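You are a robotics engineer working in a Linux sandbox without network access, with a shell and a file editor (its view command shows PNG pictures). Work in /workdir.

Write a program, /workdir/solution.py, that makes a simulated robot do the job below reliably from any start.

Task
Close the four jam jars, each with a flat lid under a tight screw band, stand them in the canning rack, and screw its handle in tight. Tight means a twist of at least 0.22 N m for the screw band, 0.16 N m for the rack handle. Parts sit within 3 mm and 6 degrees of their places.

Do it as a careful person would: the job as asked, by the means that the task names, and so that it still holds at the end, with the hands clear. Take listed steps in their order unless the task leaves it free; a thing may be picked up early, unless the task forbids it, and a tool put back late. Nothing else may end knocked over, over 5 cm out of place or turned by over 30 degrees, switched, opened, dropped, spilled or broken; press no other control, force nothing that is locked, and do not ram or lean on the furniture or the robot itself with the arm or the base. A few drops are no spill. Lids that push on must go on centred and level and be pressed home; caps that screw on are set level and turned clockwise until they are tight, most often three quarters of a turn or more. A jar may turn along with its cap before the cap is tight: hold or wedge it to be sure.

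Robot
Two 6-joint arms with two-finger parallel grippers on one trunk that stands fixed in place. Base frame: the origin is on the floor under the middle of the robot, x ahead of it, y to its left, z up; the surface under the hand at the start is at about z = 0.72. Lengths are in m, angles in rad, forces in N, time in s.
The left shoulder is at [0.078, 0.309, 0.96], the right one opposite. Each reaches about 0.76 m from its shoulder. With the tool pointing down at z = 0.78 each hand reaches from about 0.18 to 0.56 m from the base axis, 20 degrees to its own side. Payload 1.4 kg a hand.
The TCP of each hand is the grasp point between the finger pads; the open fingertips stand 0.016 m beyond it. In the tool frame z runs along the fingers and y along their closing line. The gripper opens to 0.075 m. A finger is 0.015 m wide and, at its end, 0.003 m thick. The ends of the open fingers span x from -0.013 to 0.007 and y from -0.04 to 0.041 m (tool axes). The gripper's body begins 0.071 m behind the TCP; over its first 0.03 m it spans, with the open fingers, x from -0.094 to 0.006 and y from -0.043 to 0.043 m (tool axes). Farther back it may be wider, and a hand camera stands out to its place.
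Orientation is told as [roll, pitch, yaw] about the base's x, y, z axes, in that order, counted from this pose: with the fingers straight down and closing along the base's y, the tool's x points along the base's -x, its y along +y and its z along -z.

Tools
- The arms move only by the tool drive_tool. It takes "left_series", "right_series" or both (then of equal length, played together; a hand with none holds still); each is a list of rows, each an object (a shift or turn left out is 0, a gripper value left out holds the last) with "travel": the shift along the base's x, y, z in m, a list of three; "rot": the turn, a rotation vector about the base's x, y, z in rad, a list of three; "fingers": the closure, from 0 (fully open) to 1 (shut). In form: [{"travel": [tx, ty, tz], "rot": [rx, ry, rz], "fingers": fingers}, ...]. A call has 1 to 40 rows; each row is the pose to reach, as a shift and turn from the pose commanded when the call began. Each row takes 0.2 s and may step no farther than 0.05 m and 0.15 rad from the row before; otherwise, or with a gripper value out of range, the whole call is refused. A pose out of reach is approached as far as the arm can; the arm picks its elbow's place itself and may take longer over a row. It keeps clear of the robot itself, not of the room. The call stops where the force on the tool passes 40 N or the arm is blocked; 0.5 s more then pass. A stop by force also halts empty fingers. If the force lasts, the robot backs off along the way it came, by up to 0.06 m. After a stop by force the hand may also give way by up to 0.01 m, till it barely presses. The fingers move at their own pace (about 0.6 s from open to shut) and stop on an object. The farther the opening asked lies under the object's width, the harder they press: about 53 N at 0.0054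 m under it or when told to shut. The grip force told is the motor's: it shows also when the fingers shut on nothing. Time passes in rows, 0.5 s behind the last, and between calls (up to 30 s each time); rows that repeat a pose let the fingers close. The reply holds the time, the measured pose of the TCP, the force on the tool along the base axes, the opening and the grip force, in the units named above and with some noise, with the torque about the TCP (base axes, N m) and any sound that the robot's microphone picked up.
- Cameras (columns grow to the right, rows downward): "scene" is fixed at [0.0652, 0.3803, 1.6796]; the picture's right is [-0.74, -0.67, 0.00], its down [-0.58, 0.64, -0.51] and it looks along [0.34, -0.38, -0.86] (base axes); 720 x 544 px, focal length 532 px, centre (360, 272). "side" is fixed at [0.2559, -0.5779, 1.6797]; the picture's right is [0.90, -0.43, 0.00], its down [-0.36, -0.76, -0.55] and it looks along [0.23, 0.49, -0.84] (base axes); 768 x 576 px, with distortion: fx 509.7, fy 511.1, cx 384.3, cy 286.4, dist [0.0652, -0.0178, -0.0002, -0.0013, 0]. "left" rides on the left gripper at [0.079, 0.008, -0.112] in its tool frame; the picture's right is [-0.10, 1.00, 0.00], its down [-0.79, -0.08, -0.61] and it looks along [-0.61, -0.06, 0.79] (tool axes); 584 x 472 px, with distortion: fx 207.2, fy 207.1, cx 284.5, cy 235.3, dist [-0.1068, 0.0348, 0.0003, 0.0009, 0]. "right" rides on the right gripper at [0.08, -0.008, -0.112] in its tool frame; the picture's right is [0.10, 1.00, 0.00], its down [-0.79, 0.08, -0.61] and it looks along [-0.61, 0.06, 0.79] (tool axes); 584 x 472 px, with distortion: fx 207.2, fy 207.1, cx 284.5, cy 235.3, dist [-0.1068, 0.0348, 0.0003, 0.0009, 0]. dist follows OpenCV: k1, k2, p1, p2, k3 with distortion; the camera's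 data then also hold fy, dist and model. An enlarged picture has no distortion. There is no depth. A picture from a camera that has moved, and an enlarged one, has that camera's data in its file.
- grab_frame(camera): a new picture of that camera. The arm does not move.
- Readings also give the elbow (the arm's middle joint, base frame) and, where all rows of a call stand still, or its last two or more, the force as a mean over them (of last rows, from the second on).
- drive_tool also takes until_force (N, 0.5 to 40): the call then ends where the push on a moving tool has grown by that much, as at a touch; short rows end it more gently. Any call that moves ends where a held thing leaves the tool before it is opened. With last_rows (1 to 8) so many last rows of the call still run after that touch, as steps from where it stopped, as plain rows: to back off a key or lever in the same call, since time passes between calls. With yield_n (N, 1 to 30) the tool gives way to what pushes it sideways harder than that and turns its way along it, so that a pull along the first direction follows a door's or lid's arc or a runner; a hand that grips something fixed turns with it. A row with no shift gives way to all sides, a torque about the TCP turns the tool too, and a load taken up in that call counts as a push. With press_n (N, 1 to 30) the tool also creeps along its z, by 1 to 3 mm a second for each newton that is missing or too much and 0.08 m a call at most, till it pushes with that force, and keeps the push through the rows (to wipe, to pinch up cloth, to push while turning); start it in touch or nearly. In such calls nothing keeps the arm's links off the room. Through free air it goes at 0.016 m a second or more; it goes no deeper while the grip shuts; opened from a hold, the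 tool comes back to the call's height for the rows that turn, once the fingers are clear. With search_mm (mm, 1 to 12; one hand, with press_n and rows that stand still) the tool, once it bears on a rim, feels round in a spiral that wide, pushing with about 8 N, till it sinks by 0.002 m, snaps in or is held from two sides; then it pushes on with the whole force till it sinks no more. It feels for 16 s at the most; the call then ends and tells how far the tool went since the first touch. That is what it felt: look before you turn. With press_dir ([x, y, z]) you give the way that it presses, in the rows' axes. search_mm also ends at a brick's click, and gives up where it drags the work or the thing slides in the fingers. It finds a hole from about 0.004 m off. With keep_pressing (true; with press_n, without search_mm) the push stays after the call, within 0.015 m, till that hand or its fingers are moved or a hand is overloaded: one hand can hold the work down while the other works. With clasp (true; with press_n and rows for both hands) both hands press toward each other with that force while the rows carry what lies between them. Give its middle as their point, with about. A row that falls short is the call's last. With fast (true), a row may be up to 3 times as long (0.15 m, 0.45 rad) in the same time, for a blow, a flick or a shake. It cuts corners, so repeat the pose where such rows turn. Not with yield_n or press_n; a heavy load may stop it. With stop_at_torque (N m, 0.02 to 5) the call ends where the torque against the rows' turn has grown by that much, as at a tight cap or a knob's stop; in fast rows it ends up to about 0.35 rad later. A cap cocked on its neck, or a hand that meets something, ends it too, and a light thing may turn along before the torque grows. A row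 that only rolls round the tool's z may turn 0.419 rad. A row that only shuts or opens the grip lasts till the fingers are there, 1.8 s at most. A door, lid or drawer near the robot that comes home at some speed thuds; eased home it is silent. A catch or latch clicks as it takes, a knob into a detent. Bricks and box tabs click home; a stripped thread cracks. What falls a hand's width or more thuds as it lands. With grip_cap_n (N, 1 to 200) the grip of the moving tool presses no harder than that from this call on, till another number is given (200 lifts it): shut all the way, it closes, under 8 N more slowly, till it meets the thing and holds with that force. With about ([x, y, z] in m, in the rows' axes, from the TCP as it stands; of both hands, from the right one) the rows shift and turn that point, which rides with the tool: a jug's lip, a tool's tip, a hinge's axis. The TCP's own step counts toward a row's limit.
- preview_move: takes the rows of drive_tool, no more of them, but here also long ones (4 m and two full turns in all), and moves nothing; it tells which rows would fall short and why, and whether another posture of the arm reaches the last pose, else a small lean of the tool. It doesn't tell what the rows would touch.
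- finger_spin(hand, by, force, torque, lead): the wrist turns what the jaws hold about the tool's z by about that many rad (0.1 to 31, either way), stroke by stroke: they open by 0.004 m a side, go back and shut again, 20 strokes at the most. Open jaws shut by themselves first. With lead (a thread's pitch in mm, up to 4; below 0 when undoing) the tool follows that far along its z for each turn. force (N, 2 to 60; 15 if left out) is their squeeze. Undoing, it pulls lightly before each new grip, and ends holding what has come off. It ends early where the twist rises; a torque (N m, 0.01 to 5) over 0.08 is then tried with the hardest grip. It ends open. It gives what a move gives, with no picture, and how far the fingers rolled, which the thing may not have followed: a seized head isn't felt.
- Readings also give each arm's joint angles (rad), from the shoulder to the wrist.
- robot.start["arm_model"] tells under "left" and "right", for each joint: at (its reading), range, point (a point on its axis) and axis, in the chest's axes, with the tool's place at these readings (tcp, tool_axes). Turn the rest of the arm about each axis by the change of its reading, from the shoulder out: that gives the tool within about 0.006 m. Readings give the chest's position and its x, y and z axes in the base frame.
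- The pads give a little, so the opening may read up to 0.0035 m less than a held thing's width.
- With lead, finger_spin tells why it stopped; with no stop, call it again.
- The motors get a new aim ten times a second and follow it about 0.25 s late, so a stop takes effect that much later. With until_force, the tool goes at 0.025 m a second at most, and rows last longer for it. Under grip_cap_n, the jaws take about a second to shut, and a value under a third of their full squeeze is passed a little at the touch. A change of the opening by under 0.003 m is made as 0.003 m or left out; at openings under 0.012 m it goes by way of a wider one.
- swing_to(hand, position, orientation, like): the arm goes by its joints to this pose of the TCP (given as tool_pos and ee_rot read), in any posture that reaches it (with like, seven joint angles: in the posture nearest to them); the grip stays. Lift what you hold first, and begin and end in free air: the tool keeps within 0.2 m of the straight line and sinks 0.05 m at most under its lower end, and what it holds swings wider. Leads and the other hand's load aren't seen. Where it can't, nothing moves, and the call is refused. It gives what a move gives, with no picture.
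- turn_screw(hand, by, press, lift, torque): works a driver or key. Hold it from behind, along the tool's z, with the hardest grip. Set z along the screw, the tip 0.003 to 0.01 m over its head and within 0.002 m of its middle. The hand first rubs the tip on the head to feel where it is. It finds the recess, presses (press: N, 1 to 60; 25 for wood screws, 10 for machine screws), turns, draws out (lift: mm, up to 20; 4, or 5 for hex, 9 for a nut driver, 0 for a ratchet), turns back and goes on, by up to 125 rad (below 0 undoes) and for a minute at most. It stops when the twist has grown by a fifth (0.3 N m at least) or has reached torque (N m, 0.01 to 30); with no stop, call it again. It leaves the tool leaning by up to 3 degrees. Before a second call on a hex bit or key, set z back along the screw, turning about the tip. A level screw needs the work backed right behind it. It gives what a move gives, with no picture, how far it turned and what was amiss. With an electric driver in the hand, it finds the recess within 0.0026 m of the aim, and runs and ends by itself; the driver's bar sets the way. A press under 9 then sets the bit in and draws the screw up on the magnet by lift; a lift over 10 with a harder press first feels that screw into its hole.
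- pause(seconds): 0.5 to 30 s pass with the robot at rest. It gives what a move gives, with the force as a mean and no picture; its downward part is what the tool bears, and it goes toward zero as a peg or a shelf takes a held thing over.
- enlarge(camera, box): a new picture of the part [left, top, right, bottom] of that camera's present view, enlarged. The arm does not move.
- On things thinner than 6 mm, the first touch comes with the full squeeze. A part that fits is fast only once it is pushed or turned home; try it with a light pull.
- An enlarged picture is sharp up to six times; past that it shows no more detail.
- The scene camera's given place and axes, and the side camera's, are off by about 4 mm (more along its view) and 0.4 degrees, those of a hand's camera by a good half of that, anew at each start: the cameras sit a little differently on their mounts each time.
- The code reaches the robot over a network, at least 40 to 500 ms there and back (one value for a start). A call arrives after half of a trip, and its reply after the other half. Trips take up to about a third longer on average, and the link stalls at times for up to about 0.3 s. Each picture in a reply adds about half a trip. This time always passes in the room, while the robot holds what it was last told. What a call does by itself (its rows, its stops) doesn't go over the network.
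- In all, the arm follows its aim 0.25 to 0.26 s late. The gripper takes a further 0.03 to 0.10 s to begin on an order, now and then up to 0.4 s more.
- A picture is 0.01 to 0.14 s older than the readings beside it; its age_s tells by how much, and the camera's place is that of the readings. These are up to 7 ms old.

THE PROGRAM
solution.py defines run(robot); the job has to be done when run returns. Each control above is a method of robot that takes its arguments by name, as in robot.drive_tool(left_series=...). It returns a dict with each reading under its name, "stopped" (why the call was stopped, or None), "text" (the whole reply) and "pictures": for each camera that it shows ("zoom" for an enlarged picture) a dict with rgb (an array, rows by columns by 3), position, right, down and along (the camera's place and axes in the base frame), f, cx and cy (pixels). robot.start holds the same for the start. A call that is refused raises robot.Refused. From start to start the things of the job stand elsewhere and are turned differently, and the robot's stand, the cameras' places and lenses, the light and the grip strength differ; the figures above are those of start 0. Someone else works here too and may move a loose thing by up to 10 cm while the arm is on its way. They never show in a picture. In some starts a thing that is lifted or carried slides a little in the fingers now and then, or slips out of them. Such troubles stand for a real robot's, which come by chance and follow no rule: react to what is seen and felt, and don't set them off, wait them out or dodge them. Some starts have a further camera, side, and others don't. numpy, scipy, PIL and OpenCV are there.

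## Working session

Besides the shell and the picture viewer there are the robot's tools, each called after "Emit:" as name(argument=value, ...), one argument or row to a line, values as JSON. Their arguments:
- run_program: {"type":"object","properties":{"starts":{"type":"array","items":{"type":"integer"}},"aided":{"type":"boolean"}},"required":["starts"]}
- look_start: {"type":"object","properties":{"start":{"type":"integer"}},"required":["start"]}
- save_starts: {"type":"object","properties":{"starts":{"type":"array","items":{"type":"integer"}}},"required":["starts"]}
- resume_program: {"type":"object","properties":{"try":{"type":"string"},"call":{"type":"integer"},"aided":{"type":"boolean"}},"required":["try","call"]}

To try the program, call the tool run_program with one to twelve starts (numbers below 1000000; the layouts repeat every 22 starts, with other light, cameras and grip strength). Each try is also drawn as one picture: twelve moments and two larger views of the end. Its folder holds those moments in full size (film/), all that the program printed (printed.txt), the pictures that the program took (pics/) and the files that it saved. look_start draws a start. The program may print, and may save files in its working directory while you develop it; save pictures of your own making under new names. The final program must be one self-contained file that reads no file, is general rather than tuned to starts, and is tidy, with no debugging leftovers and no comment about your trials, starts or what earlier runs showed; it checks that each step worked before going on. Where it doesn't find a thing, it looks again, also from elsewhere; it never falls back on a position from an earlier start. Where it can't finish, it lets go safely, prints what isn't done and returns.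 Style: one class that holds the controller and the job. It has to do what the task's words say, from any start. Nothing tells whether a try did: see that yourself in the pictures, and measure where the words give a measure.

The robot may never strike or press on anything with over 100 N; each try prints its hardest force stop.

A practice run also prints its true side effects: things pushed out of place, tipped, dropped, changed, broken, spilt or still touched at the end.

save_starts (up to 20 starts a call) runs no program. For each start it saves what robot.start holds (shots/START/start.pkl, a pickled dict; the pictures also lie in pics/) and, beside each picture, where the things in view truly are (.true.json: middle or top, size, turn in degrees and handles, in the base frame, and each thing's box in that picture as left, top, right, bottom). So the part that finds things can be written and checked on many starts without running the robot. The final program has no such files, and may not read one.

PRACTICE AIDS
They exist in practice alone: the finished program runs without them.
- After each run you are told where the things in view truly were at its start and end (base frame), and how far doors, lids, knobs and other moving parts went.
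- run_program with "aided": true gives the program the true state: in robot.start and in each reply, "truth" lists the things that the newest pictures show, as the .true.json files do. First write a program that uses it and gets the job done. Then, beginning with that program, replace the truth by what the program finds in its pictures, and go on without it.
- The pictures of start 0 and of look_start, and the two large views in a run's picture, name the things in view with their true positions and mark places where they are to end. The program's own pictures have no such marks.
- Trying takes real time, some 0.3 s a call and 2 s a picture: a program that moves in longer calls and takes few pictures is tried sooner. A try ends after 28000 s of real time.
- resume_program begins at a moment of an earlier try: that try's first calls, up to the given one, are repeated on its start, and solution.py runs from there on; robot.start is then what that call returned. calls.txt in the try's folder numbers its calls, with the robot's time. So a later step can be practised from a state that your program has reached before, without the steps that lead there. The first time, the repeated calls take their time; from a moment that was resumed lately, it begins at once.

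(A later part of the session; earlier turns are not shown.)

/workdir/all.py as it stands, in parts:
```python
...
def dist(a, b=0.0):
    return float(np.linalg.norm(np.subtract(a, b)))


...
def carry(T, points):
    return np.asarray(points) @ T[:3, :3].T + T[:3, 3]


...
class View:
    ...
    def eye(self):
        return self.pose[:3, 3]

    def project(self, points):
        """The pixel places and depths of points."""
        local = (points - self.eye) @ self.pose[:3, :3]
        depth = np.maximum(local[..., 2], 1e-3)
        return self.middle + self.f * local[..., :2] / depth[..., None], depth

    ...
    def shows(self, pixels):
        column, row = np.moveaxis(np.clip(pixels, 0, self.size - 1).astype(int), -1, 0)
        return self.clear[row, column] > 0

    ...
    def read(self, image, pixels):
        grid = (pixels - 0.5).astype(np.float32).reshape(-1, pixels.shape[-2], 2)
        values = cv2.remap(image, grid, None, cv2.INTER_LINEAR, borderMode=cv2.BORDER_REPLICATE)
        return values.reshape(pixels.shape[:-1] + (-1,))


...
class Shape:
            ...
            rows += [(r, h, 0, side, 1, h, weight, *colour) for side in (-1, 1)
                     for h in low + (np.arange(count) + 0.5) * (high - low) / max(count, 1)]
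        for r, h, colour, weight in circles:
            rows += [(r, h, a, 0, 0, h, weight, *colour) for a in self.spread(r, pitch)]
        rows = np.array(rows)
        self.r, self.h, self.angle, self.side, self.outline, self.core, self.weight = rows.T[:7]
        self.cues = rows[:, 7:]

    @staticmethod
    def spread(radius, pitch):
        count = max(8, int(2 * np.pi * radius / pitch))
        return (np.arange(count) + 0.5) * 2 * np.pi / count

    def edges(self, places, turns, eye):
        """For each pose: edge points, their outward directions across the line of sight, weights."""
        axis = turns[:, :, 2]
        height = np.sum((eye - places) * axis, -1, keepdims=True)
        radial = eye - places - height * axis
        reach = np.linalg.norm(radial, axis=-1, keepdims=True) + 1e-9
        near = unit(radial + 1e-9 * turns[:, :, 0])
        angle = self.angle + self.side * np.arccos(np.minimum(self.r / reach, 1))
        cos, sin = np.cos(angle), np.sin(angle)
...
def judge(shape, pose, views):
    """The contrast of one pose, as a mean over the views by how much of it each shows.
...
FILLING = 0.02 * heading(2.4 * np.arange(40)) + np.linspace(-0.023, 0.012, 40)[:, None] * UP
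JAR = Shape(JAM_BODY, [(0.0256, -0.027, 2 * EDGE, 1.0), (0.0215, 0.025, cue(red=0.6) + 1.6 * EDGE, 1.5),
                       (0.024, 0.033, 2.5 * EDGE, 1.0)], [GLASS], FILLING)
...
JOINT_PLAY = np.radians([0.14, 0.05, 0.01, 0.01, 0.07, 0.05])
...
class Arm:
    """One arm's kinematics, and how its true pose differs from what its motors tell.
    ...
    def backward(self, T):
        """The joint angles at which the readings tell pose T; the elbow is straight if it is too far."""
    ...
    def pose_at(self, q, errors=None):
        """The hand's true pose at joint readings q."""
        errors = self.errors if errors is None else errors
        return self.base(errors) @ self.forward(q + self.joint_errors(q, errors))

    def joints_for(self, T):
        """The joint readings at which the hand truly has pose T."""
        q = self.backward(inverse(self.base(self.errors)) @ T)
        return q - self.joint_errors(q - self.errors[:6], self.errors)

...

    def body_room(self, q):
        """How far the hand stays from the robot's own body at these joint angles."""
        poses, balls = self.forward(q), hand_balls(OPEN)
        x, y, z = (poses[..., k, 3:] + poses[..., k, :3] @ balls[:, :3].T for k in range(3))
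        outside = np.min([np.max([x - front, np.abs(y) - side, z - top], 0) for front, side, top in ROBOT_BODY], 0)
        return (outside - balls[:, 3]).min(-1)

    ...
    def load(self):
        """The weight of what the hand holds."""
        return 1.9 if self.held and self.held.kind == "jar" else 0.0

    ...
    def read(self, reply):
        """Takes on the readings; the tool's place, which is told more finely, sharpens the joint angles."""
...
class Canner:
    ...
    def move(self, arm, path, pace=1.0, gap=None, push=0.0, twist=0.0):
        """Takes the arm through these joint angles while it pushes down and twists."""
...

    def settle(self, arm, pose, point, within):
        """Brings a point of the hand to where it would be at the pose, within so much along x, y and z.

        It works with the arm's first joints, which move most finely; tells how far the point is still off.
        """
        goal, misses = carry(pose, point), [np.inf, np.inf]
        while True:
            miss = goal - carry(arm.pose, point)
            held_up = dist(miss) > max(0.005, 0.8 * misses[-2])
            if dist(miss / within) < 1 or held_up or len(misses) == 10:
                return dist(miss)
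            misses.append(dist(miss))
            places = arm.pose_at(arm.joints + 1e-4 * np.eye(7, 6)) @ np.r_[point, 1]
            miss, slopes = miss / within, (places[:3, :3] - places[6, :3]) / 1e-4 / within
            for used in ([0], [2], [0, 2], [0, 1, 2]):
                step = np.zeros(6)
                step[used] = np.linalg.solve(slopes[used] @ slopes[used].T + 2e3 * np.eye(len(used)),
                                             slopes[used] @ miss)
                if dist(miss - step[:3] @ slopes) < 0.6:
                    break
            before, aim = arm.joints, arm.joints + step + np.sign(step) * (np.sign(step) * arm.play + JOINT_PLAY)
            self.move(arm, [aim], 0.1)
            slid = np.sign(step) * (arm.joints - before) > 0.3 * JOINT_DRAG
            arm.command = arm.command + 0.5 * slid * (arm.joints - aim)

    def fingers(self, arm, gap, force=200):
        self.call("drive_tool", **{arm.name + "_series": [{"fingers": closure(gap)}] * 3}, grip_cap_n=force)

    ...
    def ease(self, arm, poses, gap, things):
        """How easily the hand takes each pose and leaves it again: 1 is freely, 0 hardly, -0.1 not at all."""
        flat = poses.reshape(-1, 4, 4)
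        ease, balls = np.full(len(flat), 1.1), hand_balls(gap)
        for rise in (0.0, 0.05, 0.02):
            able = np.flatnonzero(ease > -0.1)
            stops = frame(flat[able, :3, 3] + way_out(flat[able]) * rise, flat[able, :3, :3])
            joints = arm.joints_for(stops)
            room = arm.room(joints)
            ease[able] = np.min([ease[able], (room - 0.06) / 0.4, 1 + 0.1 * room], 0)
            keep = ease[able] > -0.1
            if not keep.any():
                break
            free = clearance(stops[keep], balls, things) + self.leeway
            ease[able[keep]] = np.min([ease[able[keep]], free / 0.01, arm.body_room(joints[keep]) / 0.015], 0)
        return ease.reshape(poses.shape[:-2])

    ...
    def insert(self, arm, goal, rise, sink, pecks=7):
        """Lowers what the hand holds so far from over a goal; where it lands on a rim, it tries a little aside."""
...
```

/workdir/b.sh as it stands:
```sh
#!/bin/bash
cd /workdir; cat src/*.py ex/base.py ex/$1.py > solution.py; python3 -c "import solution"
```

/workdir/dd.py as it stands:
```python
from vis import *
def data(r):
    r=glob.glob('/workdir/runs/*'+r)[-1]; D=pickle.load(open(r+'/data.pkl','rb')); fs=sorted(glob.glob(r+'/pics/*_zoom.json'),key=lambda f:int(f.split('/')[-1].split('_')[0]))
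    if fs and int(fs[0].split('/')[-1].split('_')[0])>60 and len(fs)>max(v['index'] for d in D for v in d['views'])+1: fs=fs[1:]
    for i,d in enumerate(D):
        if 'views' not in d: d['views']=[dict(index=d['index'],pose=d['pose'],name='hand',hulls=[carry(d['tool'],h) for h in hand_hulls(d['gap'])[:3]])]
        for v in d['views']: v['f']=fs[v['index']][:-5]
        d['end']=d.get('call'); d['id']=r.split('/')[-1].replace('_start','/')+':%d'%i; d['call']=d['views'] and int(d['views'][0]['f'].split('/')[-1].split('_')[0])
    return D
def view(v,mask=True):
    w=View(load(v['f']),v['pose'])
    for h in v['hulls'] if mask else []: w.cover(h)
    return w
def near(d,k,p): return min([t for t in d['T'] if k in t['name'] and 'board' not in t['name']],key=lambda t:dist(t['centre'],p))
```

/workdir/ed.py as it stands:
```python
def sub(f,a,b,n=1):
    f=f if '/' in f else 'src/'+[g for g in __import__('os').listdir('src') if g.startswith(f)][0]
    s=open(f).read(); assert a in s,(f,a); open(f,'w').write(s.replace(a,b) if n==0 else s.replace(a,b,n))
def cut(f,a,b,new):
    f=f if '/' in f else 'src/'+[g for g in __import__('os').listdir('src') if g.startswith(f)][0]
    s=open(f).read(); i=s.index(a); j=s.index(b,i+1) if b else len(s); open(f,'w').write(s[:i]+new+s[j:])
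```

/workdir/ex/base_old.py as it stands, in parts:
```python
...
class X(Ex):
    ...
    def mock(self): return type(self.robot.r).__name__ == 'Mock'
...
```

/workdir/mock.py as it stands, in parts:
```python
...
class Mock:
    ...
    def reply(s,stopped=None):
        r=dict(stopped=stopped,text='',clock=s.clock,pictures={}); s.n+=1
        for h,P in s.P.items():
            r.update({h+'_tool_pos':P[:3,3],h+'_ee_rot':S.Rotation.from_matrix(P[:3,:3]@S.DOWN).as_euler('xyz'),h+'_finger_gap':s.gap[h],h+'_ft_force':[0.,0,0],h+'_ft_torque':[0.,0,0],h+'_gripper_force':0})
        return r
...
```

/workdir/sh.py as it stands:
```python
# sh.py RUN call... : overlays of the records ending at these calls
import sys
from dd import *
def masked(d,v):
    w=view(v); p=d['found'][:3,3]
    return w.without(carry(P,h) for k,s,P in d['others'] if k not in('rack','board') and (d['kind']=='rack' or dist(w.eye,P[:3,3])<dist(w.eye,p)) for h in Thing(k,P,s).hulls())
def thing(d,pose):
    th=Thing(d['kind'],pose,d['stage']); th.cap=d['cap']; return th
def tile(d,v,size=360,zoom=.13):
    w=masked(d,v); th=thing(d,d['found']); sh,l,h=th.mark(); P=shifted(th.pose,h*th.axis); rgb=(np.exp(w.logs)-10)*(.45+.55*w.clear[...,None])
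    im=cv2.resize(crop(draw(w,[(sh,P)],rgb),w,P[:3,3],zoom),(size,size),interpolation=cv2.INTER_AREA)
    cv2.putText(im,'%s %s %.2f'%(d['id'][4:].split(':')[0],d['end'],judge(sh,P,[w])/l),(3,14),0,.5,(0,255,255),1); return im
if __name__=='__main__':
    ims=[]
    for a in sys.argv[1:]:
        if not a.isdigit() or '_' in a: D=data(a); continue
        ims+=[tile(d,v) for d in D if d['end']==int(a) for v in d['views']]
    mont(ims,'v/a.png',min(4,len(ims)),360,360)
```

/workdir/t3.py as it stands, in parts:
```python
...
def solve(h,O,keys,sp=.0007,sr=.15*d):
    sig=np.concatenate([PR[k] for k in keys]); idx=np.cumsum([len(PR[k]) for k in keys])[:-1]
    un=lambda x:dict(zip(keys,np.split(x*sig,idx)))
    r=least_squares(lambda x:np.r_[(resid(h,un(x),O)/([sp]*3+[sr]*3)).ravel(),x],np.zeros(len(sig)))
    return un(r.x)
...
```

```bash
cd /workdir && f(){ awk -v a=$2 -v b=$3 '$1>=a && $1<=b' runs/029_start$1/log.txt | grep -v board | sed 's/   */ /g' | cut -c1-140; }; echo 114; f 114 60 345; echo 126; f 126 60 302
```

```text
114
66 survey 7 views 48s missing [0, 0, 0, 0]
66 new jar [ 0.472 -0.498 0.769] err 0.1 -0.3 0.0
66 new jar [ 0.62 -0.079 0.753] err -0.5 1.4 0.0
66 new jar [0.709 0.246 0.747] err -0.7 -0.1 0.4 tilt 87/90
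66 new jar [ 0.751 -0.401 0.747] err -1.4 0.9 0.4 tilt 90/90
66 new band [0.404 0.142 0.742] err 0.6 0.3 -0.7
66 new band [0.411 0.31 0.743] err 0.4 -0.3 -0.3
66 new band [ 0.387 -0.371 0.727] err -0.3 2.0 -0.0
66 new band [ 0.447 -0.271 0.742] err -0.4 1.3 -0.9
66 new lid [0.501 0.238 0.747] err 0.6 0.1 -0.4
66 new pedestal [0.501 0.238 0.747] ?
66 new lid [0.502 0.162 0.747] err -2.2 3.7 -0.2
66 new pedestal [0.502 0.162 0.747] ?
66 new lid [ 0.555 -0.297 0.746] err -1.2 1.4 -1.4
66 new pedestal [ 0.555 -0.297 0.746] ?
66 new lid [ 0.551 -0.377 0.746] err -1.2 2.0 -1.0
66 new pedestal [ 0.551 -0.377 0.746] ?
66 new handle [ 0.627 -0.426 0.748] err 0.5 -0.0 -0.8 tilt 84/84
66 step 155.1 [0, 0, 0, 0]
68 sight jar 2.0 v1 moved 0.7 0.2 2.0 err 0.8 -0.0 2.0
74 grasp right jar [ 0.472 -0.498 0.771] gap 55.4 lean 7 to axis 8
76 grip jar 2.1 slid 1.2 -0.1 -1.6 0.7deg err -0.9 0.4 2.2 tilt 0/1
81 sight jar 1.9 v1 moved -1.4 0.2 1.2 err 0.1 0.1 1.2
81 step 217.0 [0, 0, 0, 0]
83 sight jar 1.9 v1 moved 0.4 -2.3 1.3 err -0.1 -0.9 1.3
87 grasp right jar [ 0.62 -0.081 0.754] gap 54.9 lean 45 to axis 45
88 stop stopped in row 8 (right hand): the held thing left the tool; the comma
88 !! stopped in row 8 (right hand): the held thing left @bench/put/bring/travel
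96 survey 3 views 1s missing [0, 0, 0, 0]
96 old jar [ 0.62 -0.081 0.754] err 14.9 -2.9 1.3
96 step 246.5 [0, 0, 0, 0]
98 sight jar 1.9 v1 moved -15.5 2.0 0.1 err -0.6 -0.9 1.5
100 sight jar 1.9 v1 moved -0.4 -0.2 -0.7 err -1.0 -1.1 0.8
103 grasp right jar [ 0.605 -0.08 0.754] gap 55.4 lean 45 to axis 45
105 grip jar 1.7 slid -0.6 -1.0 0.5 2.0deg err 2.6 0.5 0.3 tilt 2/1
110 sight jar 1.6 v1 moved -1.1 1.1 1.0 err 1.3 0.0 1.0
110 step 284.2 [0, 0, 0, 0]
114 sight jar 1.9 v1 moved 0.8 0.6 0.3 err 0.1 0.4 0.7 tilt 90/90
117 grasp left jar [0.71 0.247 0.748] gap 55.1 lean 45 to axis 135
119 grip jar 2.8 slid -0.3 -0.2 1.3 0.5deg err 0.2 1.1 -0.8 tilt 91/91
124 sight jar 1.8 v1 moved 15.1 0.9 -0.2 err 0.6 1.6 -0.2 tilt 90/90
124 step 325.1 [0, 0, 0, 0]
129 sight jar 2.3 v1 moved 0.6 -2.8 1.5 err 1.2 -1.1 1.3 tilt 90/90
133 grasp right jar [0.305 0.058 0.749] gap 55.1 lean 52 to axis -37
136 grip jar 2.5 slid 1.7 -0.2 -0.5 1.4deg err 0.8 1.1 2.4 tilt 1/1
141 sight jar 2.6 v1 moved 0.1 -0.7 1.5 err 0.8 0.8 1.5
141 step 370.4 [0, 0, 0, 0]
143 sight jar 1.4 v1 moved 1.3 -0.2 0.9 err -0.1 0.7 1.2 tilt 90/90
149 grasp right jar [ 0.753 -0.401 0.748] gap 55.1 lean 49 to axis 139
151 grip jar 3.0 slid -1.7 -0.6 -0.0 1.1deg err -1.4 2.1 2.6 tilt 92/91
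156 sight jar 2.3 v1 moved -8.4 8.6 1.8 err -1.3 0.2 2.8 tilt 90/90
156 step 409.5 [0, 0, 0, 0]
158 sight jar 1.4 v1 moved 1.1 0.9 0.7 err -0.2 1.1 3.5 tilt 90/90
162 grasp right jar [ 0.281 -0.448 0.751] gap 54.6 lean 38 to axis 52
164 grip jar 1.6 slid 0.2 -0.7 -0.2 0.5deg err -0.7 0.9 3.1 tilt 1/1
169 sight jar 1.3 v1 moved 3.2 5.5 -0.2 err 2.4 4.0 -0.2
169 step 443.5 [0, 0, 0, 0]
172 sight lid 2.5 v1 moved 3.4 -4.2 0.2 err 1.2 -0.5 -0.0
175 grasp left lid [0.506 0.158 0.747] gap 49.1 lean 8 to axis -7
177 grip lid 2.0 slid 1.0 0.2 2.0 1.6deg err 0.6 -0.6 -0.1 tilt 2/3 | jar -10.0 -18.0 -69.0
178 sight jar 2.2 v1 moved 0.1 -1.1 0.0 err 0.9 -0.3 1.5
185 settle 6 0.9 [0.29 0.14 0.81]
188 sight lid 2.5 v1 moved -0.2 -0.2 -7.5 err -0.2 -0.6 0.6 | jar -1.0 0.0 -33.0
188 step 486.3 [0, 0, 1, 0]
190 sight band 1.9 v1 moved -0.2 -0.6 0.1 err 0.4 -0.2 -0.6
197 grasp left band [0.404 0.141 0.742] gap 55.6 lean 0 to axis -0
200 grip band 1.6 slid 0.4 0.1 -0.1 0.1deg err 0.6 0.5 -0.9 | jar -14.0 -13.0 -76.0
201 sight jar 1 1.7 v1 moved 0.2 -0.2 -1.3 err 1.1 -0.5 0.2 | lid 1.0 0.0 33.0
204 grip band 1.9 slid 0.2 -0.5 0.6 0.2deg err 1.1 0.6 -0.7 tilt 1/1 | jar 0.0 1.0 -36.0 t1
205 thread 8 calls -0.5 0.8 36.3
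208 sight band 1.9 v1 moved -0.8 2.2 -1.0 err 1.8 0.6 -0.5 | jar 0.0 0.0 -36.0
215 sight band 1.9 v1 moved -0.5 -0.9 0.1 err 1.0 -0.1 -0.4 | jar 0.0 0.0 -36.0
215 step 553.9 [0, 0, 2, 0]
217 sight jar 2 1.9 v1 moved -0.5 0.3 0.0 cap 35.0 err 1.1 1.1 0.2 | lid 1.0 0.0 33.0 | band 0.0 0.0 36.0
222 grasp left jar [0.291 0.139 0.753] gap 55.6 lean 0 to axis -0
225 turn 188 False tilt 1 1.1 T 0.05
231 sight jar 2 1.9 v1 moved -1.2 -0.4 0.0 cap 33.7 err 0.8 0.3 0.0 | lid -1.0 1.0 33.0 | band 0.0 0.0 34.0
234 grasp left jar [0.287 0.144 0.753] gap 55.1 lean 0 to axis -0
237 turn 188 False tilt 0 0.9 T 0.04
243 sight jar 2 1.9 v1 moved -1.8 -0.3 0.0 cap 30.7 err 1.4 0.1 0.0 | lid 0.0 0.0 33.0 | band 0.0 0.0 32.0
247 grasp left jar [0.285 0.147 0.753] gap 55.4 lean 0 to axis -0
250 turn 171 False tilt 1 0.8 T 0.04
256 sight jar 2 1.8 v1 moved -0.5 -1.8 0.0 cap 29.5 err 1.3 -0.2 0.0 | lid 0.0 0.0 33.0 | band 0.0 0.0 30.0
258 grasp left jar [0.286 0.152 0.753] gap 55.1 lean 0 to axis -0
259 stop stopped in row 6 (left hand): the held thing left the tool; the comman
259 !! stopped in row 6 (left hand): the held thing left @screw_on/tighten/travel
272 survey 5 views 18s missing [0, 0, 0, 0]
272 old jar 2 [0.286 0.152 0.753] err 18.3 -62.2 5.0 tilt 0/89 | lid -14.0 29.0 0.0 t89 | band -13.0 27.0 0.0 t89
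272 new jar [ 0.309 -0.456 0.753] err -0.5 2.1 0.0
272 step 693.7 [0, 0, 2, 0]
276 sight jar 2 0.3 v2 moved 0.0 0.0 0.0 cap 29.5 err 18.3 -62.2 5.0 tilt 0/89 | lid -14.0 29.0 0.0 t89 | band -13.0 27.0 0.0 t89
276 !! the jar isn't where it should be @screw_on/regrip/take/sight/sight
314 survey 15 views 168s missing [0, 1, 1, 0]
314 new jar [ 0.309 -0.456 0.753] err -0.4 1.2 0.0
314 new jar [0.274 0.208 0.747] err 6.1 -6.2 -0.7 tilt 90/89
314 step 875.5 [0, 0, 0, 0]
316 sight jar 2.1 v1 moved -0.7 0.0 0.1 err 0.6 0.1 1.1
318 grasp left jar [0.307 0.262 0.754] gap 54.9 lean 0 to axis 0
320 grip jar 2.5 slid 0.3 0.2 0.1 0.2deg err -0.1 -0.3 0.8
325 sight jar 2.2 v1 moved -0.1 -0.2 0.5 err -0.3 -0.1 0.5
325 step 927.8 [0, 0, 0, 0]
329 sight jar 1.1 v2 moved -21.0 -4.4 -0.0 err -5.9 -5.6 -0.8 tilt 90/89
333 sight jar 1.0 v2 moved -1.6 1.7 -0.2 err -7.5 -4.0 -1.0 tilt 90/89
337 grasp left jar [0.251 0.205 0.747] gap 69.7 lean 10 to axis -97
337 !! the fingers missed the jar @bench/fetch/take/grasp/grasp
126
73 prepared err 0.2 -5.6 [(8, np.float64(2.6)), (8, np.float64(1.8))]
86 survey 7 views 27s missing [0, 0, 0, 0]
86 new jar [ 0.617 -0.324 0.769] err -0.2 -0.5 0.0
86 new jar [0.664 0.244 0.769] err -0.2 -0.5 0.0
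86 new jar [0.691 0.014 0.753] err -0.1 -0.2 0.0
86 new jar [ 0.705 -0.424 0.747] err -0.7 0.1 -0.9 tilt 90/90
86 new band [ 0.445 -0.33 0.742] err -0.0 0.2 -0.7
86 new band [0.419 0.314 0.743] err -0.1 -0.1 -0.5
86 new band [ 0.449 -0.219 0.743] err -0.7 -0.1 -0.2
86 new band [0.382 0.148 0.735] err -0.2 -0.4 -0.9 tilt 18/19
86 new lid [ 0.528 -0.329 0.747] err -1.1 -0.7 -0.5
86 new pedestal [ 0.528 -0.329 0.747] ?
86 new lid [0.538 0.191 0.746] err 0.0 -0.7 -0.7
86 new pedestal [0.538 0.191 0.746] ?
86 new lid [0.542 0.27 0.746] err -0.9 -1.2 -0.6
86 new pedestal [0.542 0.27 0.746] ?
86 new lid [ 0.552 -0.254 0.746] err -1.5 -1.3 -1.0
86 new pedestal [ 0.552 -0.254 0.746] ?
86 new handle [ 0.377 -0.466 0.739] err 1.5 1.4 5.6 tilt 97/84
86 step 217.5 [0, 0, 0, 0]
88 sight jar 2.2 v1 moved -0.5 -0.0 0.5 err -0.6 -0.5 0.5
91 grasp right jar [ 0.617 -0.324 0.77 ] gap 55.2 lean 30 to axis 30
93 grip jar 2.0 slid -1.1 -0.1 0.5 0.3deg err -1.1 -0.8 0.0 tilt 1/1
98 sight jar 2.1 v1 moved -1.0 0.1 0.3 err -0.7 -1.1 0.3
98 step 273.1 [0, 0, 0, 0]
101 sight jar 1.9 v1 moved 0.3 1.2 1.0 err 0.1 0.7 1.0
106 grasp left jar [0.664 0.245 0.77 ] gap 55.0 lean 37 to axis 38
108 grip jar 1.8 slid 0.8 -0.2 7.6 20.6deg err 1.7 3.1 -7.6 tilt 21/1
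115 sight jar 1.3 v2 moved 10.3 11.8 -0.4 err -4.1 -6.3 -0.4 tilt 180/0
115 step 321.7 [0, 0, 0, 0]
117 sight jar 1.1 v1 moved -0.2 -0.7 0.5 err -0.3 -0.9 0.5
120 grasp left jar [0.691 0.013 0.753] gap 54.7 lean 52 to axis 52
122 grip jar 1.0 slid 0.0 0.0 0.0 0.0deg err 0.5 2.1 0.8 tilt 1/1
129 sight jar 0.8 v2 moved 0.0 0.0 0.0 err 1.6 2.2 0.0
129 !! the jar isn't where it should be @bench/put/sight/sight
144 survey 5 views 3s missing [0, 0, 0, 0]
144 new jar [0.287 0.08 0.753] err -0.3 0.4 0.0
144 step 395.7 [0, 0, 0, 0]
146 sight jar 2.4 v1 moved 2.8 6.2 2.8 err -1.3 -0.2 2.4
146 !! the jar isn't where it was @bench/fetch/take
154 survey 3 views 2s missing [0, 0, 0, 0]
154 step 414.3 [0, 0, 0, 0]
156 sight jar 2.0 v1 moved -0.5 0.1 1.1 err -1.3 0.2 0.2 tilt 90/90
160 grasp right jar [ 0.705 -0.424 0.748] gap 54.6 lean 47 to axis 137
162 grip jar 2.9 slid 0.3 0.1 1.3 1.2deg err -0.8 0.5 -1.1 tilt 92/91
167 sight jar 1.9 v1 moved 0.4 0.7 0.1 err -2.2 0.3 0.1 tilt 90/90
167 step 452.8 [0, 0, 0, 0]
169 sight jar 1.6 v1 moved 0.7 -0.2 0.5 err -1.5 0.1 0.6 tilt 90/90
173 grasp right jar [ 0.329 -0.142 0.749] gap 54.7 lean 33 to axis 60
175 grip jar 1.6 slid 0.4 -0.1 -0.6 0.3deg err -2.2 1.7 -1.1 tilt 1/1
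180 sight jar 1.3 v1 moved -0.1 -0.5 0.1 err -2.0 0.9 0.1
180 step 486.0 [0, 0, 0, 0]
183 sight lid 2.3 v1 moved 0.7 0.8 1.4 err -0.2 -0.4 0.7
187 grasp left lid [0.543 0.271 0.748] gap 49.1 lean 0 to axis -0
189 grip lid 1.9 slid -0.2 -0.7 -0.7 0.7deg err -0.1 -0.1 -0.4 tilt 1/1 | jar -19.0 -13.0 -68.0
190 sight jar 2.1 v1 moved 1.0 0.3 0.1 err 0.7 0.7 0.1
196 sight lid 2.4 v1 moved -0.6 0.2 -6.6 err -0.7 0.5 0.8 | jar -1.0 0.0 -33.0
196 step 525.7 [0, 0, 0, 1]
198 sight band 1.9 v1 moved 0.9 0.7 -0.2 err 0.7 0.4 -1.2 tilt 19/19
203 grasp left band [0.383 0.149 0.735] gap 55.7 lean 11 to axis -7
205 grip band 1.7 slid 0.4 -0.2 -0.5 0.1deg err 0.2 0.5 -0.3 tilt 1/1 | jar -19.0 -15.0 -73.0
206 sight jar 1 2.1 v1 moved 0.2 -0.1 -0.1 err 0.9 0.6 -0.0 | lid 1.0 0.0 33.0
210 grip band 1.9 slid 0.9 -0.6 1.0 0.4deg err 0.5 0.1 -2.2 tilt 1/1 | jar 0.0 1.0 -37.0 t1
211 thread 8 calls -1.6 0.6 35.3
214 sight band 1.9 v1 moved -0.8 0.8 0.0 err -0.5 0.1 -0.6 | jar 0.0 0.0 -36.0
221 sight band 1.9 v1 moved 0.5 0.3 0.3 err -0.0 -0.1 -0.3 | jar 0.0 0.0 -36.0
221 step 582.7 [0, 0, 0, 2]
223 sight jar 2 1.9 v1 moved 0.2 0.4 0.0 cap 35.5 err -0.2 0.2 -0.0 | lid 0.0 0.0 33.0 | band 0.0 0.0 36.0
227 grasp left jar [0.288 0.081 0.753] gap 55.2 lean 0 to axis 0
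230 turn 188 False tilt 0 0.9 T 0.03
236 sight jar 2 1.9 v1 moved -1.5 -1.2 0.0 cap 33.3 err -0.1 -0.2 0.0 | lid 0.0 0.0 33.0 | band 0.0 0.0 34.0
238 grasp left jar [0.285 0.083 0.753] gap 55.4 lean 0 to axis -0
241 turn 188 False tilt 0 1.1 T 0.04
247 sight jar 2 1.9 v1 moved -0.4 0.3 0.0 cap 30.4 err -0.7 1.0 0.0 | lid 0.0 1.0 33.0 | band 0.0 0.0 31.0
250 grasp left jar [0.282 0.087 0.753] gap 55.4 lean 0 to axis -0
253 turn 171 False tilt 0 0.8 T 0.04
259 sight jar 2 1.9 v1 moved 0.7 -0.6 0.0 cap 29.3 err -0.6 0.3 0.0 | lid 0.0 0.0 33.0 | band 0.0 0.0 30.0
262 grasp left jar [0.285 0.092 0.753] gap 55.7 lean 0 to axis -0
264 grip jar 2 1.8 slid -1.0 -0.8 0.7 0.6deg err 0.9 0.7 -0.5 tilt 19/19 | lid -6.0 8.0 31.0 t19 | band -6.0 8.0 28.0 t19
269 strain -1deg 0.42 -0.42
275 grip jar 2 1.7 slid -0.9 -0.1 0.4 0.4deg err 0.6 0.6 -1.1 | lid 1.0 0.0 33.0 | band 0.0 0.0 30.0
280 sight jar 2 1.9 v1 moved -2.4 -0.8 -0.4 cap 30.0 err -0.4 0.3 -0.4 | lid 1.0 0.0 33.0 | band 0.0 0.0 30.0
280 step 738.1 [0, 0, 0, 3]
283 sight lid 2.3 v1 moved 0.0 -0.4 0.8 err -1.0 -1.1 0.3
289 grasp right lid [ 0.528 -0.33 0.747] gap 49.0 lean 0 to axis -0
292 grip lid 2.1 slid 0.4 -0.2 0.8 0.2deg err -0.0 0.6 -0.3
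295 sight jar 0.0 v2 moved 0.0 0.0 0.0 err 44.3 -54.1 0.3
295 !! the jar isn't where it should be @cover/bring/sight/sight
302 survey 3 views 2s missing [0, 0, 0, 0]
302 old lid [ 0.528 -0.33 0.747] err -0.4 0.9 0.4 tilt 0/1
302 new jar [ 0.262 -0.284 0.753] err 0.0 0.5 0.0
302 step 789.1 [0, 0, 3, 0]
302 !! no room to put the lid @bench/fetch/take/stow/put/bring
```

```bash
cd /workdir && export OMP_NUM_THREADS=1 && python3 - <<'E'
from ed import sub,cut
cut('f_ctl','    def settle(self','    def fingers(self','''    def settle(self, arm, pose, point, within):
        """Brings a point of the hand to where it would be at the pose, within about so much along x, y and z.

        It works with the arm's first joints, which move most finely; tells how far the point is still off.
        """
        goal = carry(pose, point)
        for slack in np.linspace(1, 2, 12):
            miss = (goal - carry(arm.pose, point)) / within
            if dist(miss) < slack:
                break
            places = arm.pose_at(arm.joints + 1e-4 * np.eye(7, 6)) @ np.r_[point, 1]
            slopes = (places[:3, :3] - places[6, :3]) / 1e-4 / within
            for used in ([0], [2], [0, 2], [0, 1, 2]):
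                step = np.zeros(6)
                step[used] = np.linalg.solve(slopes[used] @ slopes[used].T + 2e3 * np.eye(len(used)),
                                             slopes[used] @ miss)
                if dist(miss - step[:3] @ slopes) < 0.6 * slack:
                    break
            step += np.sign(step) * (np.sign(step) * arm.play + JOINT_PLAY)
            self.move(arm, [arm.joints + step], 0.1 if arm.steadiness(arm.joints) > 0.8 else 1.0)
        return dist(goal, carry(arm.pose, point))

''')
sub('d_arm','''    def body_room(self, q):''','''    @staticmethod
    def steadiness(q):
        """How finely the hand can be placed, up to 1: an arm that is nearly straight moves in jerks."""
        return np.clip((q[..., 2] - 0.35) / 0.75, 0, 1) ** 2

    def body_room(self, q):''')
sub('i_pick','''        return ease.reshape(poses.shape[:-2])''','''        return np.minimum(ease, ease * arm.steadiness(arm.joints_for(flat))).reshape(poses.shape[:-2])''')
sub('/workdir/mock.py',"r.update({h+'_tool_pos':P[:3,3],","r.update({h+'_joint angles':np.insert(S.Arm(h,1 if h=='left' else -1).backward(P),2,0),h+'_tool_pos':P[:3,3],")
E
./b.sh go; python3 sh.py 029_start126 115 117 122 129 029_start114 169 329; cat mock.py
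```

```text
# kinematic stand-in for the robot: catches crashes and refused calls; no pictures
import sys,numpy as np,importlib,dev
import solution as S
class Refused(Exception): pass
class Mock:
    Refused=Refused; mock=True
    def __init__(s,n):
        s.start=dev.start(n); s.T={}
        for k in (n,n%22,n%22+22):
            if k<40:
                for t in dev.truth(k):
                    if not any(o['name']==t['name'] and S.dist(o['centre'],t['centre'])<.02 for o in s.T.values()): s.T[len(s.T)]=t
        s.arm={h:S.Arm(h,d) for h,d in(('left',1),('right',-1))}; s.P={}; s.gap={}; s.held={}; s.clock=0; s.n=0
        for h,a in s.arm.items(): a.read(s.start); s.P[h]=a.forward(a.joints); s.gap[h]=.075
    def bend(s,h):
        f=sys._getframe(2)
        while f and 'bends' not in f.f_locals: f=f.f_back
        return f.f_locals['bends'][-1] if f else s.b.get(h,0)
    b={}
    def true(s,h): a=s.arm[h]; return a.pose_at(a.backward(s.P[h]))
    def reply(s,stopped=None):
        r=dict(stopped=stopped,text='',clock=s.clock,pictures={}); s.n+=1
        for h,P in s.P.items():
            r.update({h+'_joint angles':np.insert(S.Arm(h,1 if h=='left' else -1).backward(P),2,0),h+'_tool_pos':P[:3,3],h+'_ee_rot':S.Rotation.from_matrix(P[:3,:3]@S.DOWN).as_euler('xyz'),h+'_finger_gap':s.gap[h],h+'_ft_force':[0.,0,0],h+'_ft_torque':[0.,0,0],h+'_gripper_force':0})
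        return r
    def drive_tool(s,left_series=None,right_series=None,**o):
        for h,rows in(('left',left_series),('right',right_series)):
            if not rows: continue
            assert 1<=len(rows)<=40; P0=s.P[h]; prev=P0; a=s.arm[h]; q=a.backward(P0); s.cmd=getattr(s,'cmd',{}); C0=s.cmd.get(h,P0); prev=C0
            for r in rows:
                C=S.frame(C0[:3,3]+r.get('travel',0),S.rot(r.get('rot',[0.,0,0]))@C0[:3,:3])
                if S.dist(C[:3,3],prev[:3,3])>.05 or S.dist(S.rotvec(C[:3,:3]@prev[:3,:3].T))>.15: raise Refused('step')
                prev=C; c=a.backward(C)
                if a.room(c)<0: print('OUT OF REACH',c.round(2))
                c=c-s.bend(h); q=np.clip(q,c-S.JOINT_DRAG,c+S.JOINT_DRAG); s.P[h]=a.forward(q); s.clock+=.2
                if 'fingers' in r: s.gap[h]=.075*(1-r['fingers']) or s.width
            s.b={**s.b,h:(lambda: s.bend(h))()}; s.cmd[h]=C; s.clock+=.5
        return s.reply()
    def pause(s,seconds): return s.reply()
    def grab_frame(s,camera): return dict(s.reply(),truth=[dict(t,centre=list(t['centre'])) for t in s.T.values()])
    def enlarge(s,camera,box):
        p=dict(s.start['pictures'][camera]); return dict(pictures={'zoom':p})
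from solution import *
class M(Canner):
    def T(s): return s.robot.grab_frame('scene')['truth']
    def conv(s,t):
        k='board' if 'board' in t['name'] else 'rack' if 'canning' in t['name'] else [k for k in LOOSE if k in t['name']][0]
        p=np.array(t['centre'],float); y=np.radians(t['yaw'])
        if k=='board': p[2]=.728; y+=np.pi/2
        if k=='rack': p[2]=RACK_Z
        for (x0,y0),b in {(.708,-.469):185,(.575,-.563):220,(.714,.245):5,(.757,-.403):-2,(.631,-.427):43,(.543,-.515):-78,(.732,.141):8,(.613,-.533):-95,(.536,-.419):-25,(.72,-.319):0,(.767,-.405):-2}.items():
            if dist(p[:2],(x0,y0))<.004: y=np.radians(b+90)
        p[0]+=s.DX
        return Thing(k,frame(p,rot(y*UP) if t['tilt']<2 else rot(np.radians(t['tilt'])*heading(np.float64(y)))))
    def prepare(s):
        s.things=[s.conv(t) for t in s.T()]; s.rack=s.parts('rack')[0]
        for t in s.things:
            if t.kind in LOOSE and t.axis[2]<.999 and (t.kind=='band' or s.edge):
                b=min(s.parts('board'),key=lambda b:dist(b.place,t.place)); d=unit((t.place-b.place)*[1,1,0]); t.pose=frame(t.place,rot(between(t.axis,UP)*np.cross(UP,d)))
        for a in s.arms: a.ready=True
    edge=False; DX=float(__import__("os").environ.get("DX",0))
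    def survey(s):
        for b in s.parts('board'): s.glance(min(s.arms,key=lambda a:dist(a.shoulder,b.place)),b.place)
    def look(s,*a,**k): pass
    def sight(s,th,arm):
        if th.kind in('lid','band'):
            for j in s.parts('jar'):
                if dist(j.place[:2],th.place[:2])<.01 and th.place[2]>.78: th.pose=frame(j.place+(.033 if th.kind=='lid' else .036)*UP,np.eye(3))
        if th.screwed>BAND_TURN: th.cap=BAND_SEAT
    def check_grip(s,arm): pass
    def strain(s,*a): super().strain(*a); return 1
    def gauge(s,arm):
        L=Thing.locate; F=Thing.follow; Thing.locate=lambda *a: True; Thing.follow=lambda t,p,*a:(p,2); s.look_at=lambda *a: type('V',(),dict(pose=np.eye(4)))(); t=s.travel; s.eyes=[]
        s.travel=lambda a,p,*k:(s.eyes.append((p@a.eye)[:3,3]-carry(arm.pose@arm.grip,arm.held.foot)),t(a,p,*k))
        super().gauge(arm); s.travel=t; Thing.locate=L; Thing.follow=F
        print(arm.name,'gauge',[(round(np.degrees(np.arctan2(e[1],e[0]))),round(np.degrees(np.arcsin(unit(e)[2]))),round(dist(e),2)) for e in s.eyes[:-1]],end=' ')
    def turn(s,arm,*a,**o):
        super().turn(arm,*a,**o); s.h=getattr(s,'h',0)+(arm.held.kind=='handle'); arm.held.kind=='handle' and s.h==1 and print('stroke %.0f'%np.degrees(a[1]),end=' '); return s.h>1
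    def grasp(s,arm,th,hand):
        e=endwise(inverse(th.pose)@hand); s.robot.width=th.pinch.length if e else th.pinch.width; super().grasp(arm,th,hand)
        if s.V: print(arm.name[0],th.kind+'END'*int(e),th.place.round(2),'lean%.0f'%np.degrees(between(hand[:3,2],-UP)),end='; ')
    def tighten(s,*a): s.robot.width=.055; super().tighten(*a)
    V=False
if __name__=='__main__':
    import os,time; os.chdir('/workdir'); M.V='v' in sys.argv; M.edge='e' in sys.argv
    for n in [a for a in sys.argv[1:] if a.isdigit()]: t0=time.time(); m=Mock(int(n)); c=M(m); print('== mock',n,c.work(),'calls',m.n,'clock',round(m.clock),'cpu %d'%(time.time()-t0),flush=True)
```

View /workdir/v/a.png

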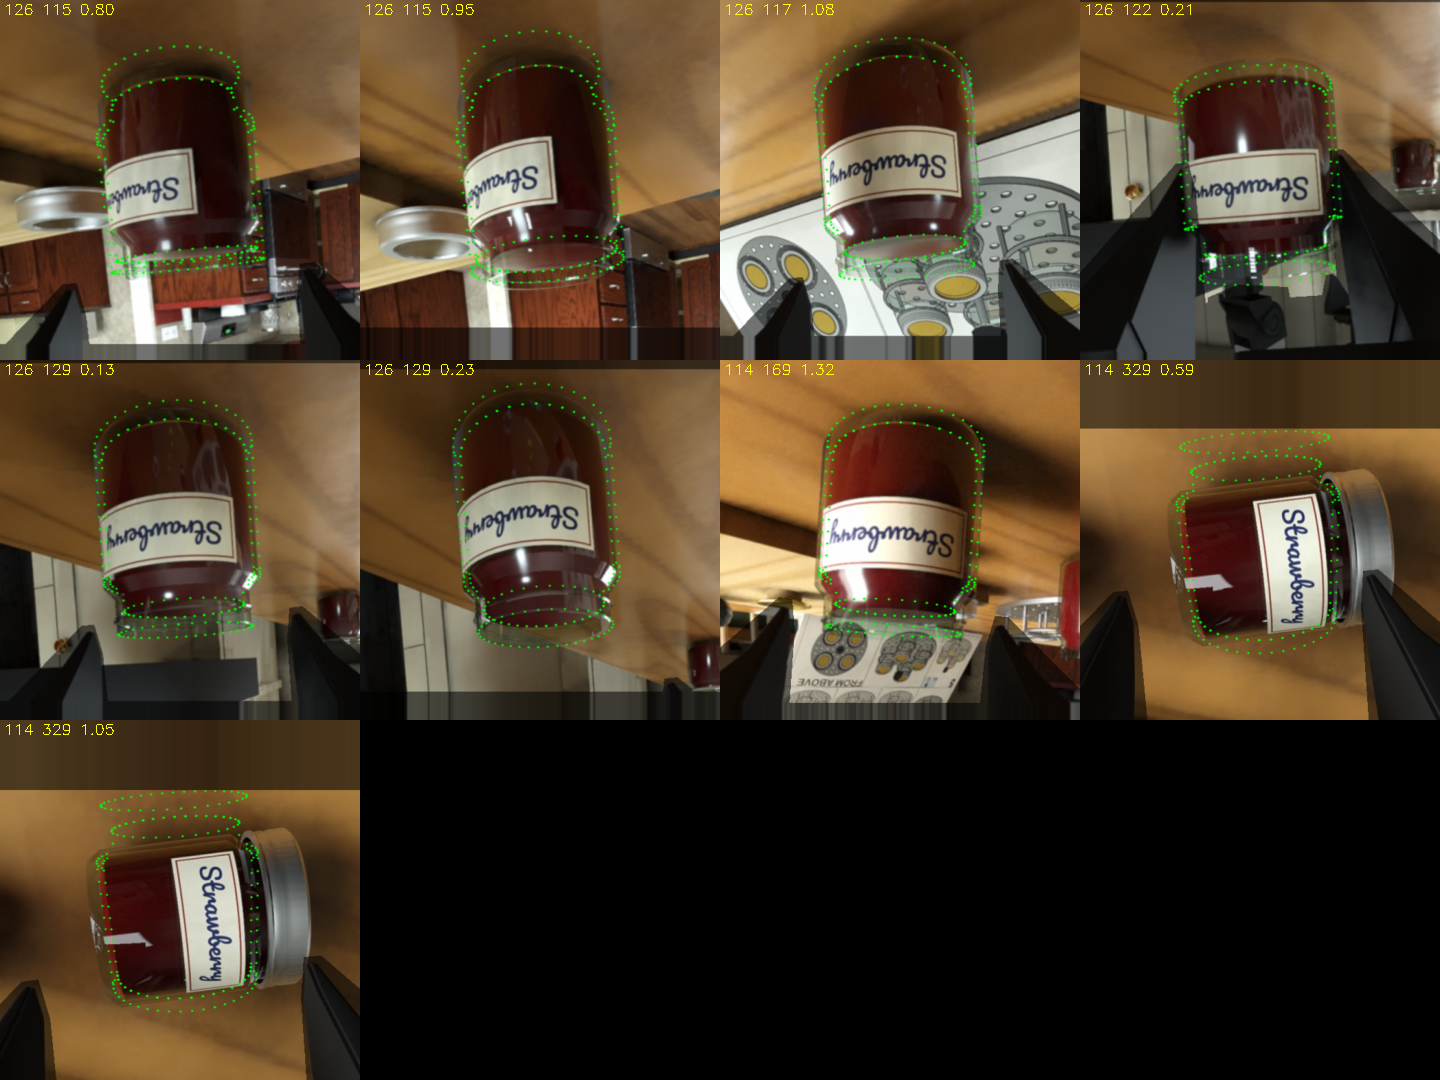

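```bash
cd /workdir && export OMP_NUM_THREADS=1 && cat t57.py | head -40; cat > t65.py <<'E'
# fill features at true jar sights
from sh import *
R=[]
for r in sorted(glob.glob('runs/02[89]_*')):
    try: D=data(r[5:])
    except Exception as e: continue
    for d in D:
        if d['kind']=='jar' and d['stage']==0 and d['tag'] in('sight','held') and d['views'] and [t for t in d['T'] if 'jar' in t['name'] and 'board' not in t['name']]:
            t=near(d,'jar',d['found'][:3,3])
            if dist(t['centre'],d['found'][:3,3])>.008: continue
            w=masked(d,d['views'][0]); px=w.project(carry(d['found'],FILLING))[0]; jam=JAR.jam; JAR.jam=(); s=judge(JAR,d['found'],[w])/.3; JAR.jam=jam
            R.append((d['id'],d['end'],s,w.read(w.features,px[None])[0],w.shows(px)))
pickle.dump(R,open('fill.pkl','wb')); print(len(R))
E
python3 t65.py; python3 - <<'E'
import pickle,numpy as np
R=pickle.load(open('/workdir/fill.pkl','rb'))
def f0(F,s): red=np.minimum(F[:,:2]/[.6,.2],1)@[1,-2]; return np.clip((np.sum(red*s)+.5)/(.45*s.sum()+.5),0,9)
v=np.array([(r[2],f0(r[3],r[4])) for r in R]); print(np.percentile(v,[1,5,10,25,50],axis=0).round(2))
for i in np.argsort(v[:,1])[:8]:
    r=R[i]; F=r[3][r[4]]; print(r[0],r[1],v[i].round(2),'red',np.percentile(F[:,0],[10,40,60,90]).round(2),'gold',np.percentile(F[:,1],[50,70,90]).round(2))
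E
```

```text
import sys,time
from sh import *
FA=pickle.load(open('fallen.pkl','rb'))
for r,off,TT,_ in pickle.load(open('cand.pkl','rb'))[int(sys.argv[1])::2]:
    d=data(r)[0]; V=[view(v) for v in d['views']][:7]; known=[Thing(k,P,s) for k,s,P in d['others'] if k in('board','rack')]; t0=time.time(); s=''
    for pl,th in sorted(find(FORMS[3],V,known,7),key=first,reverse=True):
        t=min(TT,key=lambda t:dist(t['centre']+off,th.place)); e=dist(t['centre']+off,th.place)*1e3
        ax=next((p[:3,2] for q,p in FA if q==r and dist(p[:3,3],t['centre']+off)<.01),UP); a=np.degrees(between(ax,th.axis))
        if pl>.6: s+=' | '+('X%.1f'%pl if e>30 else '%.1f'%pl+' t%d'%t['tilt']*(t['tilt']>3)+' (%.0f,%.0f)'%(e,a)*bool(e>4 or a>6))
    print(r[-3:],'%ds'%(time.time()-t0),s,flush=True)
289
[[1.2  0.17]
 [1.49 0.74]
 [1.56 0.93]
 [1.77 1.49]
 [1.97 1.88]]
028/88:8 100 [1.96 0.  ] red [0.   0.   0.23 0.97] gold [0.   0.11 0.14]
028/89:8 116 [1.83 0.  ] red [0.   0.   0.12 0.6 ] gold [0.06 0.07 0.09]
029/126:9 129 [1.24 0.11] red [0.   0.   0.15 0.75] gold [0.   0.07 0.09]
028/92:6 121 [1.53 0.18] red [0.   0.   0.01 1.32] gold [0.01 0.05 0.06]
028/92:5 116 [1.88 0.19] red [0.   0.   0.15 1.42] gold [0.01 0.06 0.07]
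029/126:8 122 [1.03 0.21] red [0.   0.   0.22 1.1 ] gold [0.   0.06 0.08]
028/89:9 121 [1.63 0.37] red [0.   0.09 0.28 0.64] gold [0.   0.02 0.09]
028/88:9 105 [1.6  0.47] red [0.   0.25 0.7  1.08] gold [0.   0.06 0.13]
```

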